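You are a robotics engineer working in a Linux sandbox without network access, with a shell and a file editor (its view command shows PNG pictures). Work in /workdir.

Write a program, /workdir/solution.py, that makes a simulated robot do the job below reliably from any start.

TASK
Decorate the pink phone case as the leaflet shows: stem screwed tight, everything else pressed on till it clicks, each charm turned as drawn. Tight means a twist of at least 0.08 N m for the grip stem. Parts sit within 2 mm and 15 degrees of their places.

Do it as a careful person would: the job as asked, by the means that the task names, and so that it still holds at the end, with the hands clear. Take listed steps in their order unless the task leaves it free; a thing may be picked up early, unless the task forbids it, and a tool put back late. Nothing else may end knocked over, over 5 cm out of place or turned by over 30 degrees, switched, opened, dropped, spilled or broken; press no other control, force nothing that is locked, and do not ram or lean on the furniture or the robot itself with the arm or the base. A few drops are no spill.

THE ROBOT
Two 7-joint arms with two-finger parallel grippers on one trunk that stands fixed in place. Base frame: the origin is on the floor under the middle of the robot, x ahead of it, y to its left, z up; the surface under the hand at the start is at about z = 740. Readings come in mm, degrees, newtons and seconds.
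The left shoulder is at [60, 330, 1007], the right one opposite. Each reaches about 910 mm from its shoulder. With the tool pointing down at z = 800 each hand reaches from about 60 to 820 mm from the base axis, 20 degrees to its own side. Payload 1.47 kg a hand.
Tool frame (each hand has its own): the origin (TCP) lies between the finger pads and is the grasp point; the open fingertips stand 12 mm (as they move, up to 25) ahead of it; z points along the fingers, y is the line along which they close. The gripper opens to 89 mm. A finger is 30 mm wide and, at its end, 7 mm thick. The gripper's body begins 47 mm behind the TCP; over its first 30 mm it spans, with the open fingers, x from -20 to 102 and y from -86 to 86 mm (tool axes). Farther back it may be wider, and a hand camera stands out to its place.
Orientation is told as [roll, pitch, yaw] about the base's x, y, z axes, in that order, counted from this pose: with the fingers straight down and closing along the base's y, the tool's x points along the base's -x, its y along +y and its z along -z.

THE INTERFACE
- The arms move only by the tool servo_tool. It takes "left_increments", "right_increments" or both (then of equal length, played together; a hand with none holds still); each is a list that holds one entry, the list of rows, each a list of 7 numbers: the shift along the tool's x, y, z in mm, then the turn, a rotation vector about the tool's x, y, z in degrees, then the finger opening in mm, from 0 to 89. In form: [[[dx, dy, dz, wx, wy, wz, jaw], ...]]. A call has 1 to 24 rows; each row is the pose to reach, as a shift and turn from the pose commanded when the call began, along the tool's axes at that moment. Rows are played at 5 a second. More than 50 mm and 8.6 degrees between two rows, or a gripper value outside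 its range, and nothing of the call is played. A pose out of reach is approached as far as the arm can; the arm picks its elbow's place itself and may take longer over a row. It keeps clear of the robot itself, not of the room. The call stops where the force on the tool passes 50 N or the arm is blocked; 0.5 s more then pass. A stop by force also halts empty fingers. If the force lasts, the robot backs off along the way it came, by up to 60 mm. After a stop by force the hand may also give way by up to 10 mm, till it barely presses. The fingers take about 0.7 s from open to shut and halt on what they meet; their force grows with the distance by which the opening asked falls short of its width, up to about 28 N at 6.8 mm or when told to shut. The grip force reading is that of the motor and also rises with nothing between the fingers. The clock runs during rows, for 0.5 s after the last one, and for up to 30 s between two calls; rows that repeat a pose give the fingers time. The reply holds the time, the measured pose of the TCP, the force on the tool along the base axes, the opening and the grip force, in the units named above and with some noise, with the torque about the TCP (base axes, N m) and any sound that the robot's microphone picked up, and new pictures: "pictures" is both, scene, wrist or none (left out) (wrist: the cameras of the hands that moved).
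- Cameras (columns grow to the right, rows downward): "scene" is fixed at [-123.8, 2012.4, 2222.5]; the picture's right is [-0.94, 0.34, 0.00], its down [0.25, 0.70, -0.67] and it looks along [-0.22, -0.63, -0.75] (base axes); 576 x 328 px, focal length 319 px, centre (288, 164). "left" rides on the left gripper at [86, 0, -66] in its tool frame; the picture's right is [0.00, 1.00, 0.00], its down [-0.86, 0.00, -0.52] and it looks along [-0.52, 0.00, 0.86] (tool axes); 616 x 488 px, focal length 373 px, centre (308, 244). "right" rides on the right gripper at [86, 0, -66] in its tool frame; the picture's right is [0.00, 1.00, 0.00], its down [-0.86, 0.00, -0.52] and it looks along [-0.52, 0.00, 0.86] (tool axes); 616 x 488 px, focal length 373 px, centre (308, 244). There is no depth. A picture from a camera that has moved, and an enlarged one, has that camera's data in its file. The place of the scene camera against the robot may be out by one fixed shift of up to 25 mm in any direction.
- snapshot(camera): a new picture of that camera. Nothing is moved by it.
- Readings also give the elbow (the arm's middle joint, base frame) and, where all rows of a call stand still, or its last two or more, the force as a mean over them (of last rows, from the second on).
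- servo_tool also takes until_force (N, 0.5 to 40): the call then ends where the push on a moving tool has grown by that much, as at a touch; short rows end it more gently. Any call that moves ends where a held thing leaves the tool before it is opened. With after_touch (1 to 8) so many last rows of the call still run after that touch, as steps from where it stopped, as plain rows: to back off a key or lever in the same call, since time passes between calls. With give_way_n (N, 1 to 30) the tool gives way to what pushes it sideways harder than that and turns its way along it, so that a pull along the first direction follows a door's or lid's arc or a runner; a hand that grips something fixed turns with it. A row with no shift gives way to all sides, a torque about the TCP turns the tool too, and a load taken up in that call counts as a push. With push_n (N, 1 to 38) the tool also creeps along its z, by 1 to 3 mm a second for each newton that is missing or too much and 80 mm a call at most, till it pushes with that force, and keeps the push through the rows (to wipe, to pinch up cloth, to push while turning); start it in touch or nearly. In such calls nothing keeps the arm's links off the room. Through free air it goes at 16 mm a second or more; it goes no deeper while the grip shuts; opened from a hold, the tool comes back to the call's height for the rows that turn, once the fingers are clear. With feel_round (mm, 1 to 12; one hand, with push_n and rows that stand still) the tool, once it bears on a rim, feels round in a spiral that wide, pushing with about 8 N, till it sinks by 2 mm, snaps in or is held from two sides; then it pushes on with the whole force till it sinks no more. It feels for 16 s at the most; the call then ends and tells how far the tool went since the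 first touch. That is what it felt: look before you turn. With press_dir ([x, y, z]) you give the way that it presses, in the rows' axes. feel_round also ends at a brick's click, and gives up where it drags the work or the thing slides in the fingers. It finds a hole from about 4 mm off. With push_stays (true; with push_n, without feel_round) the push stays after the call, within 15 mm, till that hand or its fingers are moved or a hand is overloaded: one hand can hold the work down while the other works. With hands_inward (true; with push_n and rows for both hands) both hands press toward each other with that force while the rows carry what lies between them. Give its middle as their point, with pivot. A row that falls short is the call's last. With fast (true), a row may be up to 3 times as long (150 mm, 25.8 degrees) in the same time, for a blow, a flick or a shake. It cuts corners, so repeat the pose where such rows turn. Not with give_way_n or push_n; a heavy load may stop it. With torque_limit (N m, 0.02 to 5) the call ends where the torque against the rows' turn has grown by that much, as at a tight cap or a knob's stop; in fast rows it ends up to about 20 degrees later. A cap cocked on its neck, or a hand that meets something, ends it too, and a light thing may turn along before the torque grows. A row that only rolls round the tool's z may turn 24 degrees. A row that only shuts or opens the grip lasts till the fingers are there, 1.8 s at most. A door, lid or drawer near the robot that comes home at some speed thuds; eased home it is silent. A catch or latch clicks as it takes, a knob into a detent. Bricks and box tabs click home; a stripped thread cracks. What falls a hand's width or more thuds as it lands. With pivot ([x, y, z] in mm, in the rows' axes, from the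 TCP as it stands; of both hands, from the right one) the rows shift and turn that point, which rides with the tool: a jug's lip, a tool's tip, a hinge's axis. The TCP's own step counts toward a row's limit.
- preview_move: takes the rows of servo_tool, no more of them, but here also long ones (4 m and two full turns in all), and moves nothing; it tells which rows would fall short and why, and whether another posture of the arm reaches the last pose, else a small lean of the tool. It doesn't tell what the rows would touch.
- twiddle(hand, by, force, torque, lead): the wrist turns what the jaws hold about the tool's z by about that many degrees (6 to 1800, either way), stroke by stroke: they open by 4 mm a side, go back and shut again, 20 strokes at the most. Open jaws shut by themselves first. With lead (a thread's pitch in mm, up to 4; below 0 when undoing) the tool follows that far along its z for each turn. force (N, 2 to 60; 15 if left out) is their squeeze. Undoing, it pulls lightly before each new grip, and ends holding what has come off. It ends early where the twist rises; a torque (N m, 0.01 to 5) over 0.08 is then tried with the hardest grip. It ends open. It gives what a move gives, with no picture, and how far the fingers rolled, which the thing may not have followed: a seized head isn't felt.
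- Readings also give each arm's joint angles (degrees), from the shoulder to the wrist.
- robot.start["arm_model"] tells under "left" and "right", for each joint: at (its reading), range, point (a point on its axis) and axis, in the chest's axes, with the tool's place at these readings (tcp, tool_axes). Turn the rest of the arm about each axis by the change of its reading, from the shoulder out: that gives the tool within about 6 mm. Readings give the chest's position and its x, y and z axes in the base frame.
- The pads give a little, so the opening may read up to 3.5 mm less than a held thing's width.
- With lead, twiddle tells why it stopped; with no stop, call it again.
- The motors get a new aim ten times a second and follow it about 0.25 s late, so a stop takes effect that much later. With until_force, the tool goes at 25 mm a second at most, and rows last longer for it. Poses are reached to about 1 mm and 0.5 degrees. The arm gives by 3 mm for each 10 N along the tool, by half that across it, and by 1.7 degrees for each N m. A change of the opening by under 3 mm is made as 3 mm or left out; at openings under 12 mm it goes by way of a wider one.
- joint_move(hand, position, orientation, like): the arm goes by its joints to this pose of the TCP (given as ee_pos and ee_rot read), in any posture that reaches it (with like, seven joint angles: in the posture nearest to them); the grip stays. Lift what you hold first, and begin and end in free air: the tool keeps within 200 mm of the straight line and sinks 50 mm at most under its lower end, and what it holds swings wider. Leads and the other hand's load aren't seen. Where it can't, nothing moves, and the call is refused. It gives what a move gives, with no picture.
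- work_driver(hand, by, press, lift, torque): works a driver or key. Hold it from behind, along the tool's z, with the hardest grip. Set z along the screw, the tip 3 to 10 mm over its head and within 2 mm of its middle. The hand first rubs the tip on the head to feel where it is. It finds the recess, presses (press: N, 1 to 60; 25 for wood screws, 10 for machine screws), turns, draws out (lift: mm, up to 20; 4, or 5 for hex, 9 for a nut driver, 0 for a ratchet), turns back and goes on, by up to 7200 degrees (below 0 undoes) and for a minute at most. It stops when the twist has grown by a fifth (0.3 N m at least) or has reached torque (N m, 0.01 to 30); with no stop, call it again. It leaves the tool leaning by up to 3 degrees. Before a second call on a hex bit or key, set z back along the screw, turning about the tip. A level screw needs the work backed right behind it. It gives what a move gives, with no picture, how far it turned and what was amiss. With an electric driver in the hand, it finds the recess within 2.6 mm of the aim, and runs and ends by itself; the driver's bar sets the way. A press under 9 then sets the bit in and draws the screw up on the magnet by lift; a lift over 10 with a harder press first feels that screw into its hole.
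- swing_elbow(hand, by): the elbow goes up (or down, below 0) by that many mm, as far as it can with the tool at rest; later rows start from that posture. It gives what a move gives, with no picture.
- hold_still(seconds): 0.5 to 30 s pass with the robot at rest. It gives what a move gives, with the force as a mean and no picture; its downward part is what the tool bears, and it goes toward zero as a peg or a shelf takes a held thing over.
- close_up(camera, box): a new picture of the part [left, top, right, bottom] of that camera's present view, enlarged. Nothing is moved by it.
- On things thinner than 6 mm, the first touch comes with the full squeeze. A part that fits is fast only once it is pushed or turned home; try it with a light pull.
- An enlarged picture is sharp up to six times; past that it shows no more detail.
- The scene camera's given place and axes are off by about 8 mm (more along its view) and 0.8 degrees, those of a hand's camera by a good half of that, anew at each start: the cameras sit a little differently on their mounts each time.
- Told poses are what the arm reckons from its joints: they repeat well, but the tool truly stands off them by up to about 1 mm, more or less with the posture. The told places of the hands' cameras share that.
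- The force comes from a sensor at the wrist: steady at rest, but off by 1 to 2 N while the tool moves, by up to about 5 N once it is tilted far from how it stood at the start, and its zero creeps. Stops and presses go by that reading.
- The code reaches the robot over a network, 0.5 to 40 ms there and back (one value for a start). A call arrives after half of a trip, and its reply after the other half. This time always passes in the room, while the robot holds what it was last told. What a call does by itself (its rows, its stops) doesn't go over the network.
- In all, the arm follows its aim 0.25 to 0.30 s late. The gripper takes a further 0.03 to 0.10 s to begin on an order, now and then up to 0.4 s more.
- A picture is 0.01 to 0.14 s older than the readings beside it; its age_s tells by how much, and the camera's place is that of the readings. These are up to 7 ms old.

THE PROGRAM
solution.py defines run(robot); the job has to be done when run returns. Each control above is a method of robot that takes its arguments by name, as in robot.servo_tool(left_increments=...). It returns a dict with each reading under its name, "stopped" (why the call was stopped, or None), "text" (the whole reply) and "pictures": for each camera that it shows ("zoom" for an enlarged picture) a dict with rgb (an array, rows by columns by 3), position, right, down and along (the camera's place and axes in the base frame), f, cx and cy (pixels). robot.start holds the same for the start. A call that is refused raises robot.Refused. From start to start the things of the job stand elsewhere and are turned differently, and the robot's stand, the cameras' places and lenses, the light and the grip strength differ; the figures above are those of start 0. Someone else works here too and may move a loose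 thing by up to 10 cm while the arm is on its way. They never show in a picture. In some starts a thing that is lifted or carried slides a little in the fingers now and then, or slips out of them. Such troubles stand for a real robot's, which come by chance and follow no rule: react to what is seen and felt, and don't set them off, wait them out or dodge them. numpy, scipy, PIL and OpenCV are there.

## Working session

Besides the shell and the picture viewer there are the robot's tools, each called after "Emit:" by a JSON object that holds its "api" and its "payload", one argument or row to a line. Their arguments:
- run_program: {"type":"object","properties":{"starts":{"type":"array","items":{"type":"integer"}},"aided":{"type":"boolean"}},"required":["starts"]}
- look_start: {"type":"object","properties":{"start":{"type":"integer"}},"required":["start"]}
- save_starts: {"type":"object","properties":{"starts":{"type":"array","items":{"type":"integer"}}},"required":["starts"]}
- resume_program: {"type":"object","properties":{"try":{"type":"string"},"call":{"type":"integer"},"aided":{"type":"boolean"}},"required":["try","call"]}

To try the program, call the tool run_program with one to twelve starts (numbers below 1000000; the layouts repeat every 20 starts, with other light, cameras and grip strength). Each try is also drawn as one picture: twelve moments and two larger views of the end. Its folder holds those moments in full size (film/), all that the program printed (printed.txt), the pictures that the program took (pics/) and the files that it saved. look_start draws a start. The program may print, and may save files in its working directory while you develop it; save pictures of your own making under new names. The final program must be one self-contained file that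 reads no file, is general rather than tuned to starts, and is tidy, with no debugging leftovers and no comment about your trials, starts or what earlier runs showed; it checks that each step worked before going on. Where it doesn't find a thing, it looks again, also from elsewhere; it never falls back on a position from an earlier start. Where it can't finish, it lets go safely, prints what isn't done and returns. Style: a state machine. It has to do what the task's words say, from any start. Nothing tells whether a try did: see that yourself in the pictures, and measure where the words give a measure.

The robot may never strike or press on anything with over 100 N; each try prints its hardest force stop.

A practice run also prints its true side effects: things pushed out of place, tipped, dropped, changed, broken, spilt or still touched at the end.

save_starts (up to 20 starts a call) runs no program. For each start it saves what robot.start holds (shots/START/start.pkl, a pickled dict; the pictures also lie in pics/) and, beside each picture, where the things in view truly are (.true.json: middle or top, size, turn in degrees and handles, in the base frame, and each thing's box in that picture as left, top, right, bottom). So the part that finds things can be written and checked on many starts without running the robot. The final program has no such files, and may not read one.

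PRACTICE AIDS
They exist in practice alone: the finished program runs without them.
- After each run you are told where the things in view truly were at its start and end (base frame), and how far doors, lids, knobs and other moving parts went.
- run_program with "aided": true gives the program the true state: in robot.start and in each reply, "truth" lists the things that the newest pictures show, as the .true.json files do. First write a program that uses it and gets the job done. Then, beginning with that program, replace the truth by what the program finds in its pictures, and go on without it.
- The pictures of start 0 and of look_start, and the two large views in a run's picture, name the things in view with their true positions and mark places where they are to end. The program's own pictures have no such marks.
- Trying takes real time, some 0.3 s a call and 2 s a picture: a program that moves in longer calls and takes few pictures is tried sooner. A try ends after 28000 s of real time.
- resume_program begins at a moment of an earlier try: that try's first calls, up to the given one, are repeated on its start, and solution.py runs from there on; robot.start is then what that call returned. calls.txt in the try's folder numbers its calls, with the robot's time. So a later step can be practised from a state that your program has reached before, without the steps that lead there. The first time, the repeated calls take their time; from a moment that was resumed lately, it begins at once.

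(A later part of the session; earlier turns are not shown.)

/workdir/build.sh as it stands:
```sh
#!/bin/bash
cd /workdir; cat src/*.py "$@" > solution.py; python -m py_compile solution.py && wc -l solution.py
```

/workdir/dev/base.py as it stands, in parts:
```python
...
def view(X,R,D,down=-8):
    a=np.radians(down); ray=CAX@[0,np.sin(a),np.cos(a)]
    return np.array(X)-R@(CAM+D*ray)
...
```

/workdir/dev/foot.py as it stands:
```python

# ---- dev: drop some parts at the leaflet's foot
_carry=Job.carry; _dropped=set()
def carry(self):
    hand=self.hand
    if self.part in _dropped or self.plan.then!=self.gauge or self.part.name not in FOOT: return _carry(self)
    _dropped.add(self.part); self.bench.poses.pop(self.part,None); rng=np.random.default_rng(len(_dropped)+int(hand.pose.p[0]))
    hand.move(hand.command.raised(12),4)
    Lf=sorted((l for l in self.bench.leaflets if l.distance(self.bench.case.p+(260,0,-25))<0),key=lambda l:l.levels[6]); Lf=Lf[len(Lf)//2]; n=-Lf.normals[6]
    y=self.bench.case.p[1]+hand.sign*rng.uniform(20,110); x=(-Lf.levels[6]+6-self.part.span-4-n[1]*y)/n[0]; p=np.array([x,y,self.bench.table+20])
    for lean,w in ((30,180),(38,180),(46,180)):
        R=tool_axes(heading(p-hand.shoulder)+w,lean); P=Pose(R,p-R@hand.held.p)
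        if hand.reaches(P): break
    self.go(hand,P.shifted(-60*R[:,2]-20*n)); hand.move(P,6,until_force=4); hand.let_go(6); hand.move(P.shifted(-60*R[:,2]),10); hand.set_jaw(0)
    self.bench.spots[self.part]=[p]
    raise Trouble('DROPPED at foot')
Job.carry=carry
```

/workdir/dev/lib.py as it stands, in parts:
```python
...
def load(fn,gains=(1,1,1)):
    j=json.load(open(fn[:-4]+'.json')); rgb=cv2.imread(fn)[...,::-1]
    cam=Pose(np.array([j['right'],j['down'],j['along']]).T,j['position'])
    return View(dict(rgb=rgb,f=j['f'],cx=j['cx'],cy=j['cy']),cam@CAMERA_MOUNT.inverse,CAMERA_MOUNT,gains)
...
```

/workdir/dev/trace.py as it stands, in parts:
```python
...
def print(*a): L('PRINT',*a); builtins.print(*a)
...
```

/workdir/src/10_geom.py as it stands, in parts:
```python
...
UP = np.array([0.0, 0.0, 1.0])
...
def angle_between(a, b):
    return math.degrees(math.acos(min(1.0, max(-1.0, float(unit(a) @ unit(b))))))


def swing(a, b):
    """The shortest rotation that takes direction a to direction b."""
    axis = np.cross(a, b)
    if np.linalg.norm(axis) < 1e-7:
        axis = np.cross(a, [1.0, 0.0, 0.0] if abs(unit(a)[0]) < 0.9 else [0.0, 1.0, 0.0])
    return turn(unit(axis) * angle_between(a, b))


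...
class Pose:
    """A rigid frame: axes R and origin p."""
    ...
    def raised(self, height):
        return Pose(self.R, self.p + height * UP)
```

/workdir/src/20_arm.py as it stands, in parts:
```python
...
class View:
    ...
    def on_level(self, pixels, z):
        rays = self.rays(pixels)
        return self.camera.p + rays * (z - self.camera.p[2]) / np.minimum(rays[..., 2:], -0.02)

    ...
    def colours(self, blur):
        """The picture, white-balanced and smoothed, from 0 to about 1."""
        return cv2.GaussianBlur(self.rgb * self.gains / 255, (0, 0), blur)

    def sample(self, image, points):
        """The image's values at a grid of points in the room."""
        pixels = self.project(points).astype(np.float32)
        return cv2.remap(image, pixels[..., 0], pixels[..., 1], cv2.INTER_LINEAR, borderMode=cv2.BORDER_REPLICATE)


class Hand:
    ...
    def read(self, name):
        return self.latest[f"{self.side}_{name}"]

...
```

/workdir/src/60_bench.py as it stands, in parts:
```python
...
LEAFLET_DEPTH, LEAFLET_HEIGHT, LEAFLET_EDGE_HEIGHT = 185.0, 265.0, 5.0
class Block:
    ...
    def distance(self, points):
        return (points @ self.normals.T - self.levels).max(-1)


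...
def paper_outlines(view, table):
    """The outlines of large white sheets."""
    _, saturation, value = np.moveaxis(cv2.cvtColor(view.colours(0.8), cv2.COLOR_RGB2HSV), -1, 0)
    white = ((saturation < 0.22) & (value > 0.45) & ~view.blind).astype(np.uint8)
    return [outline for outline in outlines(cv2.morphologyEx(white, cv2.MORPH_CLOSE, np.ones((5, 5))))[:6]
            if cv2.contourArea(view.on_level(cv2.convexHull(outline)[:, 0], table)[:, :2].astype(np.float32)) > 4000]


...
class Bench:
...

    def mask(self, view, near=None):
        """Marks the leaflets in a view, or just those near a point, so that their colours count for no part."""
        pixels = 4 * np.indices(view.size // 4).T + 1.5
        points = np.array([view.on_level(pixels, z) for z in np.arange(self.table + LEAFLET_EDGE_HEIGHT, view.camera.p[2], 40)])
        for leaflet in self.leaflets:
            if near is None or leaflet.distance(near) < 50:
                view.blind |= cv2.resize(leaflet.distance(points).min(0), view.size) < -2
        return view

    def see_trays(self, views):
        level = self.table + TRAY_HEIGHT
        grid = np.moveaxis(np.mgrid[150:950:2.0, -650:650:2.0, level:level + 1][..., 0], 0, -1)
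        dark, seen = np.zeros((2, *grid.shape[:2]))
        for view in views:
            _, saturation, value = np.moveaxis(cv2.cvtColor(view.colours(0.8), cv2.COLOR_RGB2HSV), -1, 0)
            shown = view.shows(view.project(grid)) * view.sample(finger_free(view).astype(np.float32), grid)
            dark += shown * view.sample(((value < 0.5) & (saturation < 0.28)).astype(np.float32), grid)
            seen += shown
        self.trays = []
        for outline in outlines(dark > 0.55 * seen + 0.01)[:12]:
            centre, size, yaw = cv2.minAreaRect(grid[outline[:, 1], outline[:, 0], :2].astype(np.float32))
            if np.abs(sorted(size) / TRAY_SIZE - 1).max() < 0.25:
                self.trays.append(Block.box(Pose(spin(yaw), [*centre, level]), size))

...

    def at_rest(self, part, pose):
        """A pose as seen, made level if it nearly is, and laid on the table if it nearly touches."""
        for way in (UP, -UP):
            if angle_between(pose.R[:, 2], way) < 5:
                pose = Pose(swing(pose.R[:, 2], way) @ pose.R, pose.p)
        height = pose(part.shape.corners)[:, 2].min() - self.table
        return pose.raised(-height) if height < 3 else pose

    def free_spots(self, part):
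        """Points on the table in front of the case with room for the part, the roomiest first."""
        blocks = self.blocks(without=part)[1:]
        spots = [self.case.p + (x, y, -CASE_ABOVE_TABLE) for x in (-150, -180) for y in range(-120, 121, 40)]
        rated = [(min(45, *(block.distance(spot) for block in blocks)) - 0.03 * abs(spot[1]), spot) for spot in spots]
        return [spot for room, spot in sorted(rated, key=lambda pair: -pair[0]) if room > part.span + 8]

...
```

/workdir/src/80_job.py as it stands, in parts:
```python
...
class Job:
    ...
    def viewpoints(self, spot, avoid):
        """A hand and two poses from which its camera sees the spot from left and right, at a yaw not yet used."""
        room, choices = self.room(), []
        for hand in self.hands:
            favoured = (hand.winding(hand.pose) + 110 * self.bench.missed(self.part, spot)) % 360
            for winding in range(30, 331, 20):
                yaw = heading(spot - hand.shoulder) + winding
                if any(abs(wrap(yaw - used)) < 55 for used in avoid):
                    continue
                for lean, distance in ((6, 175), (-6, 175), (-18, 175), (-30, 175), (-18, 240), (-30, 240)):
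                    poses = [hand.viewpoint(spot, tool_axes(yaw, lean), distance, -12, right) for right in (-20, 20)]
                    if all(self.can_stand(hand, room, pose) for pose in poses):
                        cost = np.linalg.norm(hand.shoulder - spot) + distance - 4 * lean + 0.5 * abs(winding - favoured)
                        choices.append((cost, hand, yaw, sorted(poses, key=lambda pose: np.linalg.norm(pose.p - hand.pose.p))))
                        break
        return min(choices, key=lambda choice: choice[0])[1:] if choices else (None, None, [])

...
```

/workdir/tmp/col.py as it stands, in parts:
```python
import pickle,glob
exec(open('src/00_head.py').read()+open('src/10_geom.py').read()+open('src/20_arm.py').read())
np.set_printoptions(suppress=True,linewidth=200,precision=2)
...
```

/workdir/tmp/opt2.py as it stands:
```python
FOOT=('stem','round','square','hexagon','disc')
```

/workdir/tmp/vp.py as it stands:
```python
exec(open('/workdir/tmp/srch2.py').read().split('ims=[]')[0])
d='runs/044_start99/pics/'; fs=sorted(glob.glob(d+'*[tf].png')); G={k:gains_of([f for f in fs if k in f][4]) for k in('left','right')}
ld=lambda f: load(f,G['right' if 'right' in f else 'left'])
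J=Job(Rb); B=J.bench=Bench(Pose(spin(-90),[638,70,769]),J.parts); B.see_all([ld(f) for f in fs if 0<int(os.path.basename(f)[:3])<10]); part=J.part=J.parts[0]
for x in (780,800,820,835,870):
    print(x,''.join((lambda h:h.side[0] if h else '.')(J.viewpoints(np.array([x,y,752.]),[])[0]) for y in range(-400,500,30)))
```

```bash
cd /workdir; python dev/sum.py 045 v | grep -E 'guard:' | cut -c1-260;  python dev/sum.py 034 v | grep -E 'guard:' | cut -c1-260; grep -h 'TRUTH.*guard' runs/045*/trace.txt | head -3; python - <<'E'
import json,glob
for f in glob.glob('/workdir/shots/0/pics/*true.json'):
    d=json.load(open(f)); d=d['things'] if isinstance(d,dict) else d
    for t in d:
        if 'guard' in t['name'] or 'disc' in t['name'] or 'case' in t['name']: print(t)
E
```

```text
169.0 guard: T0 l(gaug,0,0,-0) !!the fingers did not close on it as planned RECOVER
196.0 guard: T0 l(gaug,0,0,-0) t[0.1 5.4 4.6] t[0.1 -0.2 1.6] p6 [0.1 -0.2 1.6] p17 [-0.1 -0.3 0.1] S chk0.84 =>z770 y-90 T0
179.4 guard: T0 l(gaug,0,0,-0) !!it is no longer where it was RECOVER
204.4 guard: T0 r(gaug,0,0,-0) t[0.1 5.9 3.6] t[0.1 -0.1 1.4] p6 [-0.4 -0.5 1.5] p17 [-0.3 -0.4 -0.2] S chk0.91 =>z770 y90 T0
189.1 guard: T0 l(gaug,0,0,-0) t[-0.1 5.3 3.5] t[0.1 -0.3 1.6] p6 [-0.2 -0.3 1.6] p17 [-0.2 -0. 0.2] S chk0.89 =>z770 y91 T0
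159.6 guard: T0 l(gaug,0,0,-0) !!stopped in row 18 (left hand): the held thing left the tool; the commanded pose is now the measured one RECOVER
201.1 guard: T1 l(gaug,0,0,4) t[0. 4.9 3.5] t[0.1 -0.1 2.1] p6 [-0.1 -0.1 2.] p17 [-0.2 -0.2 0.8] S chk0.82 =>z770 y90 T0
158.3 guard: T0 l(gaug,0,0,-0) t[0.1 5.2 4.] t[0.1 -0.4 1.7] p6 [-0.4 -0.4 1.6] p17 [-0.5 -0.9 0.5] S chk0.84 =>z770 y-90 T0
161.8 guard: T1 l(gaug,0,0,-0) t[0.1 5.3 4.] t[0.6 -0.2 1.6] p6 [0.4 -0.1 1.6] p17 [0.2 -0.3 0.1] S chk0.86 =>z770 y90 T0
167.8 guard: T1 l(gaug,0,0,-0) t[0.1 5. 4.1] t[-0. -0.1 1.7] p6 [-0.2 -0.1 1.7] p17 [-0.1 -0.6 0.4] S chk0.80 =>z770 y91 T0
166.0 guard: T0 l(gaug,0,0,-0) t[0.2 5.6 4.2] t[0.1 -0.1 1.3] p6 [-0.3 -0. 1.4] p17 [-0. -0.2 -0.1] S chk0.85 =>z770 y-90 T0
155.7 guard: T0 l(gaug,0,0,-0) t[-0.2 5.4 4.2] t[0.5 -0.2 1.6] p6 [0.3 0. 1.6] p17 [0.1 -0.1 -0.] S chk0.86 =>z770 y-90 T0
166.9 guard: T0 l(gaug,0,0,-0) t[0.3 5.5 3.2] t[0.5 -0.6 1.7] p6 [-0.4 -0.1 1.9] p17 [-0.1 -0.5 -0.1] S chk0.83 =>z770 y-90 T0
156.7 guard: T0 l(gaug,0,0,-0) t[0.7 5.6 2.7] t[-0.5 -0.2 1.5] p6 [-0.6 -0.3 1.5] p17 [-0.3 -0.2 0.4] S chk0.83 =>z770 y91 T0
188.2 guard: T0 l(gaug,0,0,-0) t[0.5 4.9 2.5] t[0.2 -0.5 2.9] p6 [-0.7 -0.4 1.8] p17 [-0.8 -0.2 0.4] S chk0.79 =>z770 y-89 T0
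159.0 guard: T0 l(gaug,0,0,-0) t[0.5 5. 2.8] t[0.4 -0.5 1.7] p6 [-0.3 0.2 1.8] p17 [0. -0. 0.2] S chk0.88 =>z770 y90 T0
167.6 guard: T0 l(gaug,0,0,-0) t[0.5 5.2 2.3] t[0.2 -0.3 1.8] p6 [0. 0.1 1.8] p17 [-0.3 -0.4 0.5] S chk0.88 =>z770 y91 T0
159.7 guard: T0 l(gaug,0,0,-0) t[0.2 5.8 2.6] t[0.5 0.1 1.7] p6 [0.1 0.1 1.7] p17 [0.1 -0.2 0.3] S chk0.84 =>z770 y-89 T0
156.1 guard: T0 l(gaug,0,0,-0) t[-0.3 5.5 2.6] t[0.1 -0.2 1.6] p6 [-0.3 -0.2 1.7] p17 [-0.2 -0.1 0.6] S chk0.83 =>z770 y-90 T0
165.8 guard: T0 l(gaug,0,0,-0) !!stopped in row 18 (left hand): the held thing left the tool; the commanded pose is now the measured one RECOVER
195.2 guard: T158 l(hand,0,180,-8) !!the fingers did not close on it as planned RECOVER
220.0 guard: T157 l(hand,0,180,-8) !!the fingers did not close on it as planned RECOVER
244.8 guard: T157 l(hand,0,180,8) !!the fingers did not close on it as planned RECOVER
276.2 guard: T158 l(hand,0,180,-8) !!the fingers did not close on it as planned RECOVER
303.1 guard: T157 l(hand,0,180,8) !!the fingers did not close on it as planned RECOVER
333.6 guard: T158 r(hand,0,180,-8) !!the fingers did not close on it as planned RECOVER
366.5 guard: T159 l(hand,0,180,-8) !!the fingers did not close on it as planned RECOVER
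400.7 guard: T158 l(hand,0,180,8) !!the fingers did not close on it as planned RECOVER
431.5 guard: T159 l(hand,0,180,-8) !!the fingers did not close on it as planned RECOVER
457.3 guard: T158 l(hand,0,180,4) HAND_OVER t[-0. 5.7 4.9] t[-0. -0. 2.5] p6 [-0.7 -0.6 1.3] p17 [0. -0.3 -0.] S chk0.83 =>z770 y-89 T0
156.7 guard: T0 l(gaug,0,0,-0) t[0.3 5.7 1.8] t[0.7 -0.1 2.] p6 [0.1 0. 2.1] p17 [-0. -0.5 0.4] S chk0.82 =>z770 y91 T0
156.1 guard: T1 l(gaug,0,0,-0) t[0.3 5.3 2.3] t[0.1 -0. 2.9] p6 [-0.7 0.1 1.5] p17 [-0.6 -0. 0.2] S chk0.89 =>z770 y90 T0
164.4 guard: T0 l(gaug,0,0,-0) t[0.7 5.8 2.7] t[0.1 -0.4 1.5] p6 [-0.7 -0.1 1.6] p17 [-0.2 -0.3 -0.1] S chk0.80 =>z770 y90 T0
 236.6  TRUTH {'name': 'camera guard', 'centre': [535.0, -10.0, 770.0], 'size': [31.0, 61.0, 9.0], 'yaw': -90.0, 'tilt': 0, 'foot_top_z': [765.0, 774.0]} seat [534.8  -10.09 768.73]
 268.8  TRUTH {'name': 'camera guard', 'centre': [584.0, 89.0, 770.0], 'size': [31.0, 61.0, 9.0], 'yaw': 90.0, 'tilt': 0, 'foot_top_z': [765.0, 774.0]} seat [584.41  89.66 768.99]
 245.2  TRUTH {'name': 'camera guard', 'centre': [535.0, 89.0, 770.0], 'size': [31.0, 61.0, 9.0], 'yaw': 91.0, 'tilt': 0, 'foot_top_z': [765.0, 774.0]} seat [535.8   89.62 769.05]
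{'name': 'camera guard', 'centre': [676.0, 164.0, 744.0], 'size': [31.0, 61.0, 9.0], 'yaw': -61.0, 'tilt': 0, 'foot_top_z': [740.0, 749.0], 'box': [77, 141, 88, 149]}
{'name': 'grip disc', 'centre': [419.0, -109.0, 745.0], 'size': [34.0, 34.0, 10.0], 'yaw': -169.0, 'tilt': 0, 'foot_top_z': [740.0, 749.0]}
{'name': 'charm case', 'centre': [488.0, -30.0, 762.0], 'size': [81.0, 169.0, 13.0], 'yaw': -90.0, 'tilt': 0, 'foot_top_z': [756.0, 769.0], 'box': [98, 112, 125, 125]}
{'name': 'camera guard', 'centre': [676.0, 164.0, 744.0], 'size': [31.0, 61.0, 9.0], 'yaw': -61.0, 'tilt': 0, 'foot_top_z': [740.0, 749.0], 'box': [568, 294, 599, 333]}
{'name': 'grip disc', 'centre': [419.0, -109.0, 745.0], 'size': [34.0, 34.0, 10.0], 'yaw': -169.0, 'tilt': 0, 'foot_top_z': [740.0, 749.0], 'box': [394, 105, 429, 140]}
{'name': 'charm case', 'centre': [488.0, -30.0, 762.0], 'size': [81.0, 169.0, 13.0], 'yaw': -90.0, 'tilt': 0, 'foot_top_z': [756.0, 769.0], 'box': [429, 109, 542, 260]}
{'name': 'camera guard', 'centre': [676.0, 164.0, 744.0], 'size': [31.0, 61.0, 9.0], 'yaw': -61.0, 'tilt': 0, 'foot_top_z': [740.0, 749.0], 'box': [305, 317, 349, 360]}
{'name': 'grip disc', 'centre': [419.0, -109.0, 745.0], 'size': [34.0, 34.0, 10.0], 'yaw': -169.0, 'tilt': 0, 'foot_top_z': [740.0, 749.0], 'box': [0, 95, 22, 139]}
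{'name': 'charm case', 'centre': [488.0, -30.0, 762.0], 'size': [81.0, 169.0, 13.0], 'yaw': -90.0, 'tilt': 0, 'foot_top_z': [756.0, 769.0], 'box': [27, 98, 176, 283]}
```

```bash
cd /workdir; python - <<'E'
import re
p='src/60_bench.py'; s=open(p).read()
old=s[s.index("    def at_rest"):s.index("    def free_spots")]
new='''    def at_rest(self, part, pose):
        """A pose as seen, made level if it nearly is, and laid on the table if it nearly touches.
        An upright part is laid a little lower, so that the fingers come too deep rather than too shallow."""
        for way in (UP, -UP):
            if angle_between(pose.R[:, 2], way) < 5:
                pose = Pose(swing(pose.R[:, 2], way) @ pose.R, pose.p)
        height = pose(part.shape.corners)[:, 2].min() - self.table
        return pose.raised(-height - (pose.tilt < 5)) if height < 3 else pose

'''
open(p,'w').write(s.replace(old,new))
E
cat dev/lib.py; python tmp/srch2.py
```

```text
import pickle,glob,time,sys
for _f in sorted(glob.glob('/workdir/src/*.py')): exec(compile(open(_f).read(),_f,'exec'))
np.set_printoptions(suppress=True,linewidth=200,precision=2)
def V(d,mount=CAMERA_MOUNT): return View(d,Pose(d['R'],d['p']),mount)
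def mont(ims,cols,w=308):
    ims=[cv2.resize(i,(w,int(w*488/616)),interpolation=cv2.INTER_AREA) for i in ims]
    while len(ims)%cols: ims.append(ims[0]*0)
    return np.vstack([np.hstack(ims[i:i+cols]) for i in range(0,len(ims),cols)])
def save(im,name='a'): cv2.imwrite(f'/workdir/tmp/{name}.png',np.ascontiguousarray(im[...,::-1]))
PARTS={p.name:p for p in leaflet_parts()}
TN={'stem':'grip stem','guard':'camera guard','disc':'grip disc'}
tn=lambda n: TN.get(n,n+' charm')
def overlay(view,part,pose,txt='',im=None):
    im=np.clip(view.rgb*1.3,0,255).astype(np.uint8) if im is None else im
    if pose is not None:
        pts,ac,ln,outer=part.shape.visible(pose.inverse(view.camera.p))
        for u,o in zip(view.project(pose(pts)),outer): cv2.circle(im,tuple(int(x*16) for x in u),36,(0,255,0) if o else (255,0,255),-1,16,4)
    cv2.putText(im,txt,(5,30),0,0.9,(255,255,255),2); return im
import json,os
def load(fn,gains=(1,1,1)):
    j=json.load(open(fn[:-4]+'.json')); rgb=cv2.imread(fn)[...,::-1]
    cam=Pose(np.array([j['right'],j['down'],j['along']]).T,j['position'])
    return View(dict(rgb=rgb,f=j['f'],cx=j['cx'],cy=j['cy']),cam@CAMERA_MOUNT.inverse,CAMERA_MOUNT,gains)
def gains_of(fn):
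    w=load(fn); o=outlines(pink_pixels(w))[0]; m=cv2.fillPoly(np.zeros(w.rgb.shape[:2],np.uint8),[o],1)>0
    return np.float32(CASE_PINK/np.median(w.rgb[m&pink_pixels(w)],axis=0))
[19.5, 58.7, 18.4, 20.5, 16.2]
viewpoints left 154.43043621281433 [array([582.11, 132.02, 836.8 ]), array([632.77, 237.92, 836.8 ])]
[array([658., 174., 752.]), array([506., -78., 752.]), array([970., 306., 752.]), array([860., 272., 752.]), array([476., 279., 752.]), array([793., 670., 752.]), array([686., 631., 752.]), array([651., 598., 752.])]
[array([658., 176., 748.]), array([551., 101., 752.]), array([ 733., -235.,  752.]), array([221., 280., 752.]), array([504., -73., 761.]), array([853., 278., 752.]), array([477., 276., 758.]), array([687., 621., 752.]), array([218., 483., 752.]), array([959., 317., 752.]), array([1048.,  357.,  752.]), array([166., 478., 752.]), array([217., 429., 752.]), array([818., 674., 752.]), array([774., 250., 752.]), array([595., 640., 752.])]
runs/044_start85/pics/077_zoom.png
runs/044_start85/pics/079_zoom.png
runs/044_start85/pics/088_zoom.png
runs/044_start85/pics/090_zoom.png
[6.4, 10.5, 6.1, 13.4]
viewpoints None None []
[array([ 869., -127.,  755.]), array([818., -13., 749.]), array([651., -78., 752.]), array([ 963., -148.,  752.]), array([1103., -409.,  752.])]
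[array([813., -17., 754.]), array([645., -79., 762.]), array([618., 268., 759.]), array([968., 338., 752.]), array([893., 304., 752.]), array([770., 578., 759.]), array([845., 637., 752.]), array([ 360., -156.,  752.]), array([351.,   5., 752.]), array([723., 636., 752.]), array([ 873., -128.,  752.]), array([645., 226., 752.]), array([696.,  92., 743.]), array([ 314., -355.,  752.]), array([ 289., -399.,  752.]), array([720., 719., 752.]), array([ 369., -218.,  752.]), array([755., 833., 752.]), array([989., 663., 752.]), array([755., 868., 752.])]
```

View /workdir/tmp/a.png

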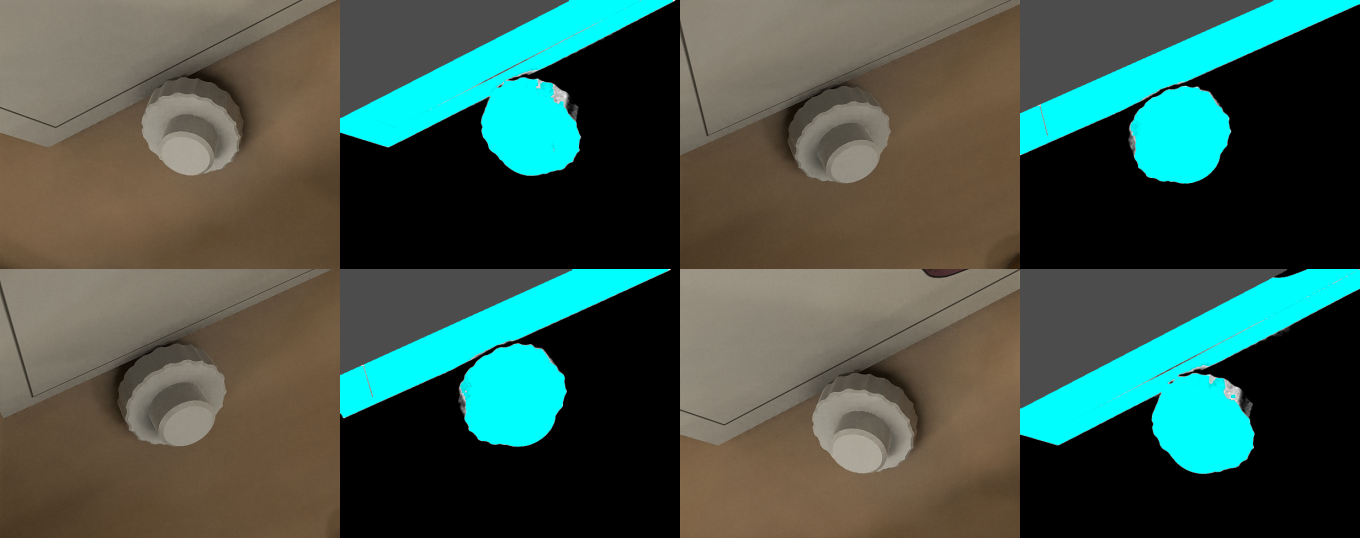

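```bash
cd /workdir; python - <<'E'
p='src/60_bench.py'; s=open(p).read()
old=s[s.index("    def mask(self"):s.index("    def see_trays")]
new='''    def mask(self, view, near=None):
        """Marks the leaflets in a view, or just those near a point, so that their colours count for no part."""
        pixels = 4 * np.indices(view.size // 4).T + 1.5
        points = np.array([view.on_level(pixels, z) for z in np.arange(self.table + LEAFLET_EDGE_HEIGHT, view.camera.p[2], 40)])
        pale = view.tones()[1] < 0.22
        for leaflet in self.leaflets:
            if near is None or leaflet.distance(near) < 50:
                gaps, edge = cv2.resize(leaflet.distance(points).min(0), view.size), -2
                while edge < 15 and (2.0 * pale[np.abs(gaps - edge) < 0.5] - 1.1).sum() > 0:
                    edge += 1
                view.blind |= gaps < edge
        return view

'''
s=s.replace(old,new)
s=s.replace("    _, saturation, value = np.moveaxis(cv2.cvtColor(view.colours(0.8), cv2.COLOR_RGB2HSV), -1, 0)\n    white","    _, saturation, value = view.tones()\n    white")
s=s.replace("            _, saturation, value = np.moveaxis(cv2.cvtColor(view.colours(0.8), cv2.COLOR_RGB2HSV), -1, 0)\n","            _, saturation, value = view.tones()\n")
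open(p,'w').write(s)
p='src/20_arm.py'; s=open(p).read()
s=s.replace('''    def sample(self, image''','''    def tones(self):
        """Each pixel's hue, saturation and value."""
        return np.moveaxis(cv2.cvtColor(self.colours(0.8), cv2.COLOR_RGB2HSV), -1, 0)

    def sample(self, image''')
open(p,'w').write(s)
p='src/80_job.py'; s=open(p).read()
s=s.replace("((6, 175), (-6, 175), (-18, 175), (-30, 175), (-18, 240), (-30, 240))","((6, 175), (-6, 175), (-18, 175), (-30, 175), (22, 175), (38, 175), (-30, 240))")
s=s.replace("+ distance - 4 * lean + 0.5","+ distance + 4 * abs(lean - 6) + 0.5")
open(p,'w').write(s)
E
python tmp/srch2.py >/dev/null; python tmp/vp.py
```

```text
780 rrrrrrrrrrrrrlllllllllllllllll
800 rrrrrrrrrrrrrrllllllllllllllll
820 rrrrrrrrrrrrrlllllllllllllllll
835 rrrrrrrrrrrrrrllllllllllllllll
870 rrrrrrrrrrrrll.lllllllllllllll
```

View /workdir/tmp/a.png

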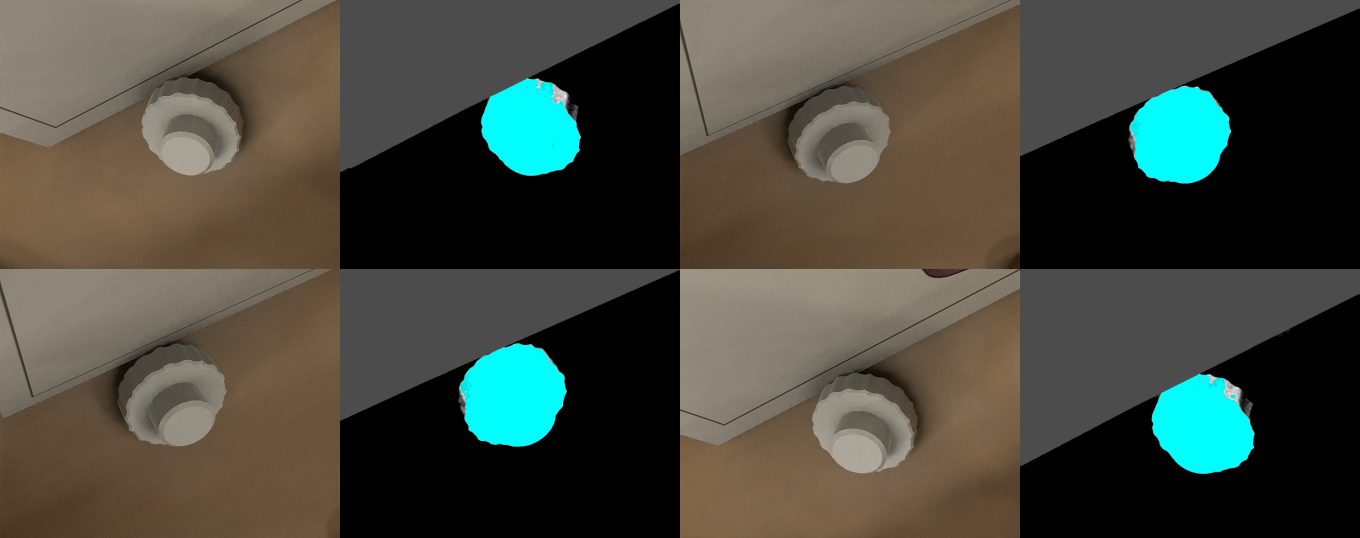

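```bash
cd /workdir; ./build.sh dev/trace.py dev/foot.py tmp/opt2.py
```

```text
1790 solution.py
```

Emit:
{"api": "run_program", "payload": {
  "starts": [85,99,112,117],
  "aided": true
}}

```text
start 85: the program ran to its end; ended at 561 s after 332 calls; force stops 0; side effects: none; picture: runs/046_start85/film.png
truly, at the start (base frame, mm): star charm middle [499.0, 220.0, 754.0], turned -70.0 degrees; round charm middle [537.0, 221.0, 758.0], turned 44.0 degrees; triangle charm middle [525.0, -131.0, 754.0], turned -115.0 degrees; square charm middle [457.0, 237.0, 758.0], turned 69.0 degrees; heart charm middle [470.0, -119.0, 758.0], turned -76.0 degrees; diamond charm middle [548.0, -80.0, 754.0], turned -120.0 degrees; hexagon charm middle [532.0, 259.0, 758.0], turned 5.0 degrees; camera guard middle [629.0, 263.0, 744.0], turned 121.0 degrees; grip stem middle [448.0, -80.0, 759.0], turned -90.0 degrees; grip disc middle [462.0, -13.0, 745.0], turned 1.0 degrees; oval charm middle [473.0, 270.0, 754.0], turned -65.0 degrees; pentagon charm middle [499.0, -80.0, 754.0], turned -65.0 degrees; charm case middle [488.0, 70.0, 762.0], turned -90.0 degrees; small purple plug middle [507.0, 541.0, 744.0], turned -90.0 degrees
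truly, at the end (base frame, mm): star charm middle [555.0, 49.0, 771.0], turned -90.0 degrees; round charm middle [522.0, 49.0, 771.0], turned 82.0 degrees; triangle charm middle [525.0, -131.0, 754.0], turned -115.0 degrees; square charm middle [649.0, 119.0, 746.0], turned -169.0 degrees; heart charm middle [437.0, 70.0, 771.0], turned -90.0 degrees; diamond charm middle [548.0, -80.0, 754.0], turned -120.0 degrees; camera guard middle [535.0, 89.0, 770.0], turned 90.0 degrees; grip stem middle [484.0, 70.0, 776.0], turned 140.0 degrees; grip disc middle [462.0, -13.0, 745.0], turned 1.0 degrees; pocket power bank middle [623.0, 595.0, 771.0], turned -90.0 degrees; charm case middle [488.0, 70.0, 762.0], turned -90.0 degrees; pentagon charm middle [499.0, -80.0, 754.0], turned -65.0 degrees
stem: DROPPED at foot
round: DROPPED at foot
square: DROPPED at foot
square: the arm fell short
square: the arm fell short
square: the arm fell short
square: the arm fell short
square: the arm fell short
square: the arm fell short
square: the arm fell short
square: the arm fell short
square: the arm fell short
square: the arm fell short
square: the arm fell short
Not done: square, triangle, hexagon, diamond, disc

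start 99: the program ran to its end; ended at 1188 s after 673 calls; force stops 0; side effects: none; picture: runs/046_start99/film.png
truly, at the start (base frame, mm): star charm middle [583.0, 230.0, 758.0], turned 11.0 degrees; round charm middle [698.0, 220.0, 754.0], turned -90.0 degrees; triangle charm middle [675.0, -131.0, 754.0], turned -115.0 degrees; square charm middle [645.0, 229.0, 758.0], turned 27.0 degrees; heart charm middle [615.0, -123.0, 758.0], turned -108.0 degrees; diamond charm middle [709.0, -120.0, 758.0], turned -20.0 degrees; hexagon charm middle [704.0, 260.0, 758.0], turned -108.0 degrees; camera guard middle [474.0, 240.0, 744.0], turned 66.0 degrees; grip stem middle [598.0, -80.0, 759.0], turned -90.0 degrees; grip disc middle [758.0, -8.0, 745.0], turned 175.0 degrees; oval charm middle [623.0, 270.0, 754.0], turned -65.0 degrees; charm case middle [638.0, 70.0, 762.0], turned -90.0 degrees; pentagon charm middle [649.0, -80.0, 754.0], turned -65.0 degrees
truly, at the end (base frame, mm): star charm middle [704.0, 50.0, 771.0], turned -90.0 degrees; round charm middle [671.0, 50.0, 771.0], turned -136.0 degrees; triangle charm middle [607.0, 96.0, 771.0], turned -90.0 degrees; square charm middle [604.0, 46.0, 771.0], turned -180.0 degrees; heart charm middle [586.0, 71.0, 771.0], turned -90.0 degrees; diamond charm middle [568.0, 96.0, 771.0], turned 90.0 degrees; hexagon charm middle [568.0, 46.0, 771.0], turned -90.0 degrees; camera guard middle [684.0, 90.0, 770.0], turned 90.0 degrees; grip disc middle [633.0, 71.0, 787.0], turned -178.0 degrees; purple lead middle [538.0, 565.0, 742.0]
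stem: DROPPED at foot
guard: stopped in row 19 (left hand): the held thing left the tool; the commanded pose is now the measured one
round: DROPPED at foot
star: stopped in row 6 (left hand): the held thing left the tool; the commanded pose is now the measured one
square: DROPPED at foot
hexagon: DROPPED at foot
disc: DROPPED at foot
The case is decorated.

start 112: the program ran to its end; ended at 865 s after 535 calls; force stops 0; side effects: none; picture: runs/046_start112/film.png
truly, at the start (base frame, mm): star charm middle [549.0, 120.0, 754.0], turned -70.0 degrees; round charm middle [598.0, 120.0, 754.0], turned -90.0 degrees; triangle charm middle [575.0, -231.0, 754.0], turned -115.0 degrees; square charm middle [498.0, 120.0, 754.0], turned -60.0 degrees; heart charm middle [529.0, -241.0, 758.0], turned -96.0 degrees; diamond charm middle [598.0, -180.0, 754.0], turned -120.0 degrees; hexagon charm middle [573.0, 170.0, 754.0], turned -75.0 degrees; camera guard middle [648.0, 64.0, 744.0], turned 137.0 degrees; grip stem middle [498.0, -180.0, 759.0], turned -90.0 degrees; grip disc middle [408.0, 91.0, 745.0], turned -177.0 degrees; oval charm middle [523.0, 170.0, 754.0], turned -65.0 degrees; charm case middle [538.0, -30.0, 762.0], turned -90.0 degrees; pentagon charm middle [549.0, -180.0, 754.0], turned -65.0 degrees
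truly, at the end (base frame, mm): round charm middle [571.0, -52.0, 771.0], turned -71.0 degrees; triangle charm middle [507.0, -6.0, 771.0], turned -91.0 degrees; square charm middle [504.0, -56.0, 771.0], turned 180.0 degrees; heart charm middle [486.0, -31.0, 771.0], turned -90.0 degrees; hexagon charm middle [468.0, -56.0, 771.0], turned -30.0 degrees; camera guard middle [584.0, -12.0, 770.0], turned 90.0 degrees; grip stem middle [533.0, -31.0, 776.0], turned 71.0 degrees; grip disc middle [692.0, -105.0, 745.0], turned -158.0 degrees; purple lead middle [438.0, 465.0, 742.0]; pocket power bank middle [673.0, 495.0, 771.0], turned -90.0 degrees; pocket power bank middle [673.0, 550.0, 771.0], turned -90.0 degrees
stem: DROPPED at foot
round: DROPPED at foot
square: stopped in row 8 (left hand): the held thing left the tool; the commanded pose is now the measured one
hexagon: stopped in row 10 (left hand): the held thing left the tool; the commanded pose is now the measured one
hexagon: the hand fell short of its goal
disc: DROPPED at foot
disc: the arm fell short
disc: the arm fell short
disc: the arm fell short
disc: the arm fell short
disc: the arm fell short
disc: the arm fell short
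disc: the arm fell short
disc: the arm fell short
disc: the arm fell short
disc: the arm fell short
disc: the arm fell short
Not done: disc

start 117: the program ran to its end; ended at 1010 s after 578 calls; force stops 0; side effects: none; picture: runs/046_start117/film.png
truly, at the start (base frame, mm): star charm middle [549.0, 120.0, 754.0], turned -70.0 degrees; round charm middle [598.0, 120.0, 754.0], turned -90.0 degrees; triangle charm middle [600.0, -218.0, 758.0], turned -94.0 degrees; square charm middle [505.0, 128.0, 758.0], turned 148.0 degrees; heart charm middle [523.0, -230.0, 754.0], turned -50.0 degrees; diamond charm middle [598.0, -180.0, 754.0], turned -120.0 degrees; hexagon charm middle [573.0, 170.0, 754.0], turned -75.0 degrees; camera guard middle [525.0, 250.0, 744.0], turned -71.0 degrees; grip stem middle [498.0, -180.0, 759.0], turned -90.0 degrees; grip disc middle [414.0, -46.0, 745.0], turned -103.0 degrees; oval charm middle [523.0, 170.0, 754.0], turned -65.0 degrees; pentagon charm middle [549.0, -180.0, 754.0], turned -65.0 degrees; charm case middle [538.0, -30.0, 762.0], turned -90.0 degrees; leaflet middle [776.0, 89.0, 873.0], turned -96.0 degrees
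truly, at the end (base frame, mm): round charm middle [572.0, -51.0, 771.0], turned 33.0 degrees; triangle charm middle [507.0, -6.0, 771.0], turned -90.0 degrees; square charm middle [505.0, -56.0, 771.0], turned -89.0 degrees; heart charm middle [486.0, -31.0, 771.0], turned -90.0 degrees; diamond charm middle [468.0, -6.0, 771.0], turned -91.0 degrees; hexagon charm middle [469.0, -56.0, 771.0], turned -150.0 degrees; camera guard middle [584.0, -11.0, 770.0], turned -89.0 degrees; grip stem middle [533.0, -30.0, 776.0], turned 157.0 degrees; grip disc middle [533.0, -30.0, 787.0], turned -59.0 degrees; purple lead middle [438.0, 465.0, 742.0]; oval charm middle [523.0, 170.0, 754.0], turned -65.0 degrees; pentagon charm middle [549.0, -180.0, 754.0], turned -65.0 degrees; pocket power bank middle [673.0, 495.0, 771.0], turned -90.0 degrees; pocket power bank middle [673.0, 550.0, 771.0], turned -90.0 degrees
stem: DROPPED at foot
round: DROPPED at foot
square: DROPPED at foot
square: the fingers met something on the way
hexagon: DROPPED at foot
disc: DROPPED at foot
The case is decorated.
```

```bash
cd /workdir; for s in 85 112; do echo "## $s"; n=$(grep -n 'arm fell short' runs/046_start$s/trace.txt | head -1 | cut -d: -f1); sed -n "$((n-14)),$((n+22))p" runs/046_start$s/trace.txt | cut -c1-260; done; grep -B8 -A3 'fell short of its goal' runs/046_start112/trace.txt | cut -c1-220; tail -5 runs/046_start85/calls.txt | cut -c1-300
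```

```text
## 85
 466.7    #264 l [608.6 140.4 819.8] w52 E-170 F [ 0.3  0.2 -0.7] gap 26.7 left hand out of reach, approached as far as the arm can: row 19 (row 19: joint 2, 7 at its end (1 is at the shoulder); short by 2.0 mm and 8.0 degrees)
 468.2    #265 l [608.6 140.4 819.9] w52 E-170 F [ 0.1 -0.1 -0.6] gap 0.0
 468.2 PRINT square: DROPPED at foot
 468.2 == recover square
 469.0    #266 l [608.6 140.4 819.8] w52 E-170 F [ 0.3  0.2 -0.6] gap 0.0
 470.3    #267 l [608.6 140.4 819.9] w52 E-170 F [ 0.2  0.2 -0.5] gap 4.0
 471.9    #268 l [600.4 143.1 828.7] w52 E-173 F [ 0.2  0.2 -0.8] gap 4.0
 473.8    #269 l [600.2 143.5 856.7] w52 E-172 F [ 0.2 -0.1 -0.8] gap 4.0
 473.8 == find square
 474.7    #270 l [600.2 143.6 856.5] w52 E-173 F [ 0.2 -0.1 -0.7] gap 4.0 left hand out of reach, approached as far as the arm can: row 1
 480.1    #271 l [611.2 166.8 849.7] w39 E-156 F [ 0.2  0.4 -0.5] gap 88.8
 485.0    #272 l [619.9 186.7 845. ] w186 E-66 F [ 0.   0.  -0.4] gap 88.8
 486.7    #274 l [620.2 186.3 845. ] w186 E-30 F [-0.2  0.   0.2] gap 88.8 left hand out of reach, approached as far as the arm can: row 1
 488.4    #275 l [601.2  84.9 844.4] w197 E-20 F [0.1 0.5 0.1] gap 88.8 left hand out of reach, approached as far as the arm can: row 4 (row 4: joint 7 at its end (1 is at the shoulder); short by 14.0 mm and 0.0 degrees)
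 488.4 PRINT square: the arm fell short
 488.4 == recover square
 489.2    #276 l [601.5  85.4 844.7] w197 E-21 F [ 0.2  0.2 -0.1] gap 88.8
 490.4    #277 l [601.4  85.4 844.6] w197 E-20 F [0.  0.2 0.1] gap 88.8
 491.9    #278 l [599.5  85.  856.2] w197 E-18 F [-0.4  0.3  0.1] gap 88.8
 493.4    #279 l [598.3  85.7 874.8] w197 E-14 F [-0.4  0.2 -0.2] gap 88.8 left hand out of reach, approached as far as the arm can: row 3 (row 3: joint 6, 7 at its end (1 is at the shoulder); short by 10.0 mm and 0.0 degrees)
 493.4 == find square
 494.2    #280 l [597.3  80.9 862.2] w198 E-21 F [-0.3  0.2 -0.2] gap 88.8 left hand out of reach, approached as far as the arm can: row 1 (row 1: joint 6, 7 at its end (1 is at the shoulder); short by 20.0 mm and 1.0 degrees)
 494.2 PRINT square: the arm fell short
 494.2 == recover square
 495.0    #281 l [597.3  81.2 862. ] w198 E-22 F [-0.2  0.1 -0.1] gap 88.8
 496.2    #282 l [597.3  81.2 862. ] w198 E-22 F [ 0.   0.2 -0.1] gap 88.8
 497.8    #283 l [595.8  80.9 874. ] w198 E-17 F [ 0.   0.  -0.3] gap 88.8
 498.9    #284 l [594.7  82.  883.7] w198 E-16 F [-0.3  0.  -0.3] gap 88.8 left hand out of reach, approached as far as the arm can: row 2 (row 2: joint 6, 7 at its end (1 is at the shoulder); short by 10.0 mm and 0.0 degrees)
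 498.9 == find square
 499.9    #285 l [596.   77.2 863.1] w198 E-18 F [-0.1  0.1 -0.3] gap 88.8 left hand out of reach, approached as far as the arm can: row 2 (row 2: joint 6, 7 at its end (1 is at the shoulder); short by 21.0 mm and 1.0 degrees)
 499.9 PRINT square: the arm fell short
 499.9 == recover square
 500.7    #286 l [596.1  77.3 863.4] w198 E-18 F [-0.3  0.   0. ] gap 88.8
 501.9    #287 l [596.   77.3 863.3] w198 E-18 F [-0.1  0.  -0.1] gap 88.8
 503.4    #288 l [593.7  78.  874.9] w198 E-20 F [-0.1 -0.2 -0.4] gap 88.8
 504.6    #289 l [592.6  78.7 883.9] w198 E-29 F [-0.2  0.1 -0.2] gap 88.8 left hand out of reach, approached as far as the arm can: row 2 (row 2: joint 6, 7 at its end (1 is at the shoulder); short by 10.0 mm and 0.0 degrees)
 504.6 == find square
## 112
 765.8    #469 r [ 671.8 -121.4  779.2] w0 E58 F [ 2.4 -0.5  0.6] gap 32.9
 767.1    #470 r [ 671.8 -121.4  779.2] w360 E58 F [ 2.5 -0.8  0.8] gap 44.8
 772.5    #471 r [ 652.1 -127.8  799.9] w173 E185 F [ 2.7 -0.3  0.7] gap 44.8
 776.8    #472 r [ 638.  -131.2  816.1] w312 E154 F [ 2.8 -0.4  0.3] gap 44.8 right hand out of reach, approached as far as the arm can: row 19 (row 19: joint 2, 7 at its end (1 is at the shoulder); short by 2.0 mm and 4.0 degrees)
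 778.4    #473 r [ 637.9 -131.5  816. ] w312 E154 F [ 2.7 -0.7  0.5] gap 0.0
 778.4 PRINT disc: DROPPED at foot
 778.4 == recover disc
 779.1    #474 r [ 637.9 -131.5  816. ] w312 E154 F [ 2.7 -0.7  0.5] gap 0.0
 780.4    #475 r [ 637.9 -131.5  816.1] w312 E154 F [ 2.6 -0.7  0.3] gap 4.1
 782.0    #476 r [ 630.  -133.6  824.3] w312 E157 F [ 2.3 -0.7  0.3] gap 4.1
 783.8    #477 r [ 629.9 -134.2  852.7] w312 E157 F [ 2.2 -0.4  0.5] gap 4.1
 783.8 == find disc
 784.7    #478 r [ 629.8 -134.4  852.5] w312 E157 F [ 2.5 -0.3  0.2] gap 4.1 right hand out of reach, approached as far as the arm can: row 1
 788.7    #479 r [ 683.9 -166.9  847.2] w21 E7 F [ 1.1 -0.2  0.8] gap 88.8 right hand out of reach, approached as far as the arm can: row 17 (row 17: the arm is stretched; short by 4.0 mm and 7.0 degrees)
 788.7 PRINT disc: the arm fell short
 788.7 == recover disc
 789.4    #480 r [ 683.8 -166.9  847.1] w21 E6 F [ 0.8 -0.1  0.2] gap 88.8
 790.6    #481 r [ 683.7 -166.8  847.1] w21 E6 F [ 1.1 -0.2  0.4] gap 88.8
 792.1    #482 r [ 680.3 -167.7  858.9] w22 E22 F [ 0.8 -0.1  0.1] gap 88.8
 795.3    #483 r [ 677.9 -168.2  885.9] w21 E-6 F [ 0.9 -0.2 -0.2] gap 88.8
 795.3 == find disc
 796.1    #484 r [ 677.9 -168.6  884.9] w25 E3 F [ 1.1 -0.4  0.5] gap 88.8 right hand out of reach, approached as far as the arm can: row 1 (row 1: the arm is stretched; short by 1.0 mm and 4.0 degrees)
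 796.1 PRINT disc: the arm fell short
 796.1 == recover disc
 796.8    #485 r [ 677.8 -168.2  884.9] w25 E3 F [ 1.2 -0.5  0. ] gap 88.8
 798.0    #486 r [ 677.8 -168.2  884.9] w25 E3 F [ 1.1 -0.6  0.1] gap 88.8
 799.7    #487 r [ 674.2 -169.9  896.1] w25 E23 F [ 0.9 -0.1  0.1] gap 88.8
 800.8    #488 r [ 673.  -169.3  906.1] w25 E2 F [ 1.2 -0.6  0.4] gap 88.8 right hand out of reach, approached as far as the arm can: row 2 (row 2: the arm is stretched; short by 9.0 mm and 0.0 degrees)
 800.8 == find disc
 804.2    #489 r [ 643.  -165.3  857.1] w114 E-8 F [ 0.4 -0.1  0. ] gap 88.8 right hand out of reach, approached as far as the arm can: row 14 (row 14: the arm is stretched; short by 4.0 mm and 7.0 degrees)
 804.2 PRINT disc: the arm fell short
 804.2 == recover disc
 805.1    #490 r [ 643.1 -165.6  857. ] w114 E-4 F [ 0.5 -0.2  0.2] gap 88.8
 806.2    #491 r [ 643.  -165.3  857.1] w114 E-4 F [ 0.2 -0.1  0.1] gap 88.8
 808.0    #492 r [ 640.8 -165.5  869.2] w114 E-9 F [ 0.4 -0.4 -0.2] gap 88.8
 809.1    #493 r [ 639.3 -166.5  878.2] w114 E1 F [ 0.5 -0.5 -0.4] gap 88.8 right hand out of reach, approached as far as the arm can: row 2 (row 2: the arm is stretched; short by 10.0 mm and 0.0 degrees)
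 809.1 == find disc
 609.4  fit inspect [611.27 126.33 756.23] tilt 30.7 yaw 25.0 score 115 out 0.99 amiss 0.01 err [ 0.3  1.2 -0.1] T29
 609.4 == decide hexagon
 609.4  plan left (gaug,90,5,-0) w 15.9 pick [638. 158.   1.] put [464. 195.   1.] cpu 0.6
 609.4 == pick hexagon
 613.8    #365 l [629.8 127.3 808.7] w159 E8 F [ 0.3 -0.1  0.7] gap 23.7
 614.8    #366 l [629.8 127.4 808.8] w159 E8 F [0.4 0.  0.8] gap 23.7
 615.7    #367 l [629.8 127.4 808.7] w159 E8 F [ 0.3 -0.1  0.7] gap 23.7
 616.6    #368 l [629.7 127.4 808.7] w159 E8 F [ 0.4 -0.1  0.8] gap 23.7
 616.6 PRINT hexagon: the hand fell short of its goal
 616.6 == recover hexagon
 617.4    #369 l [629.7 127.4 808.7] w159 E8 F [ 0.4 -0.2  0.7] gap 23.7
 618.7    #370 l [629.7 127.4 808.7] w159 E8 F [ 0.4 -0.3  0.7] gap 28.9
328 549.6 s servo_tool
329 550.7 s servo_tool
330 554.3 s servo_tool
331 555.3 s servo_tool
332 560.7 s joint_move
```

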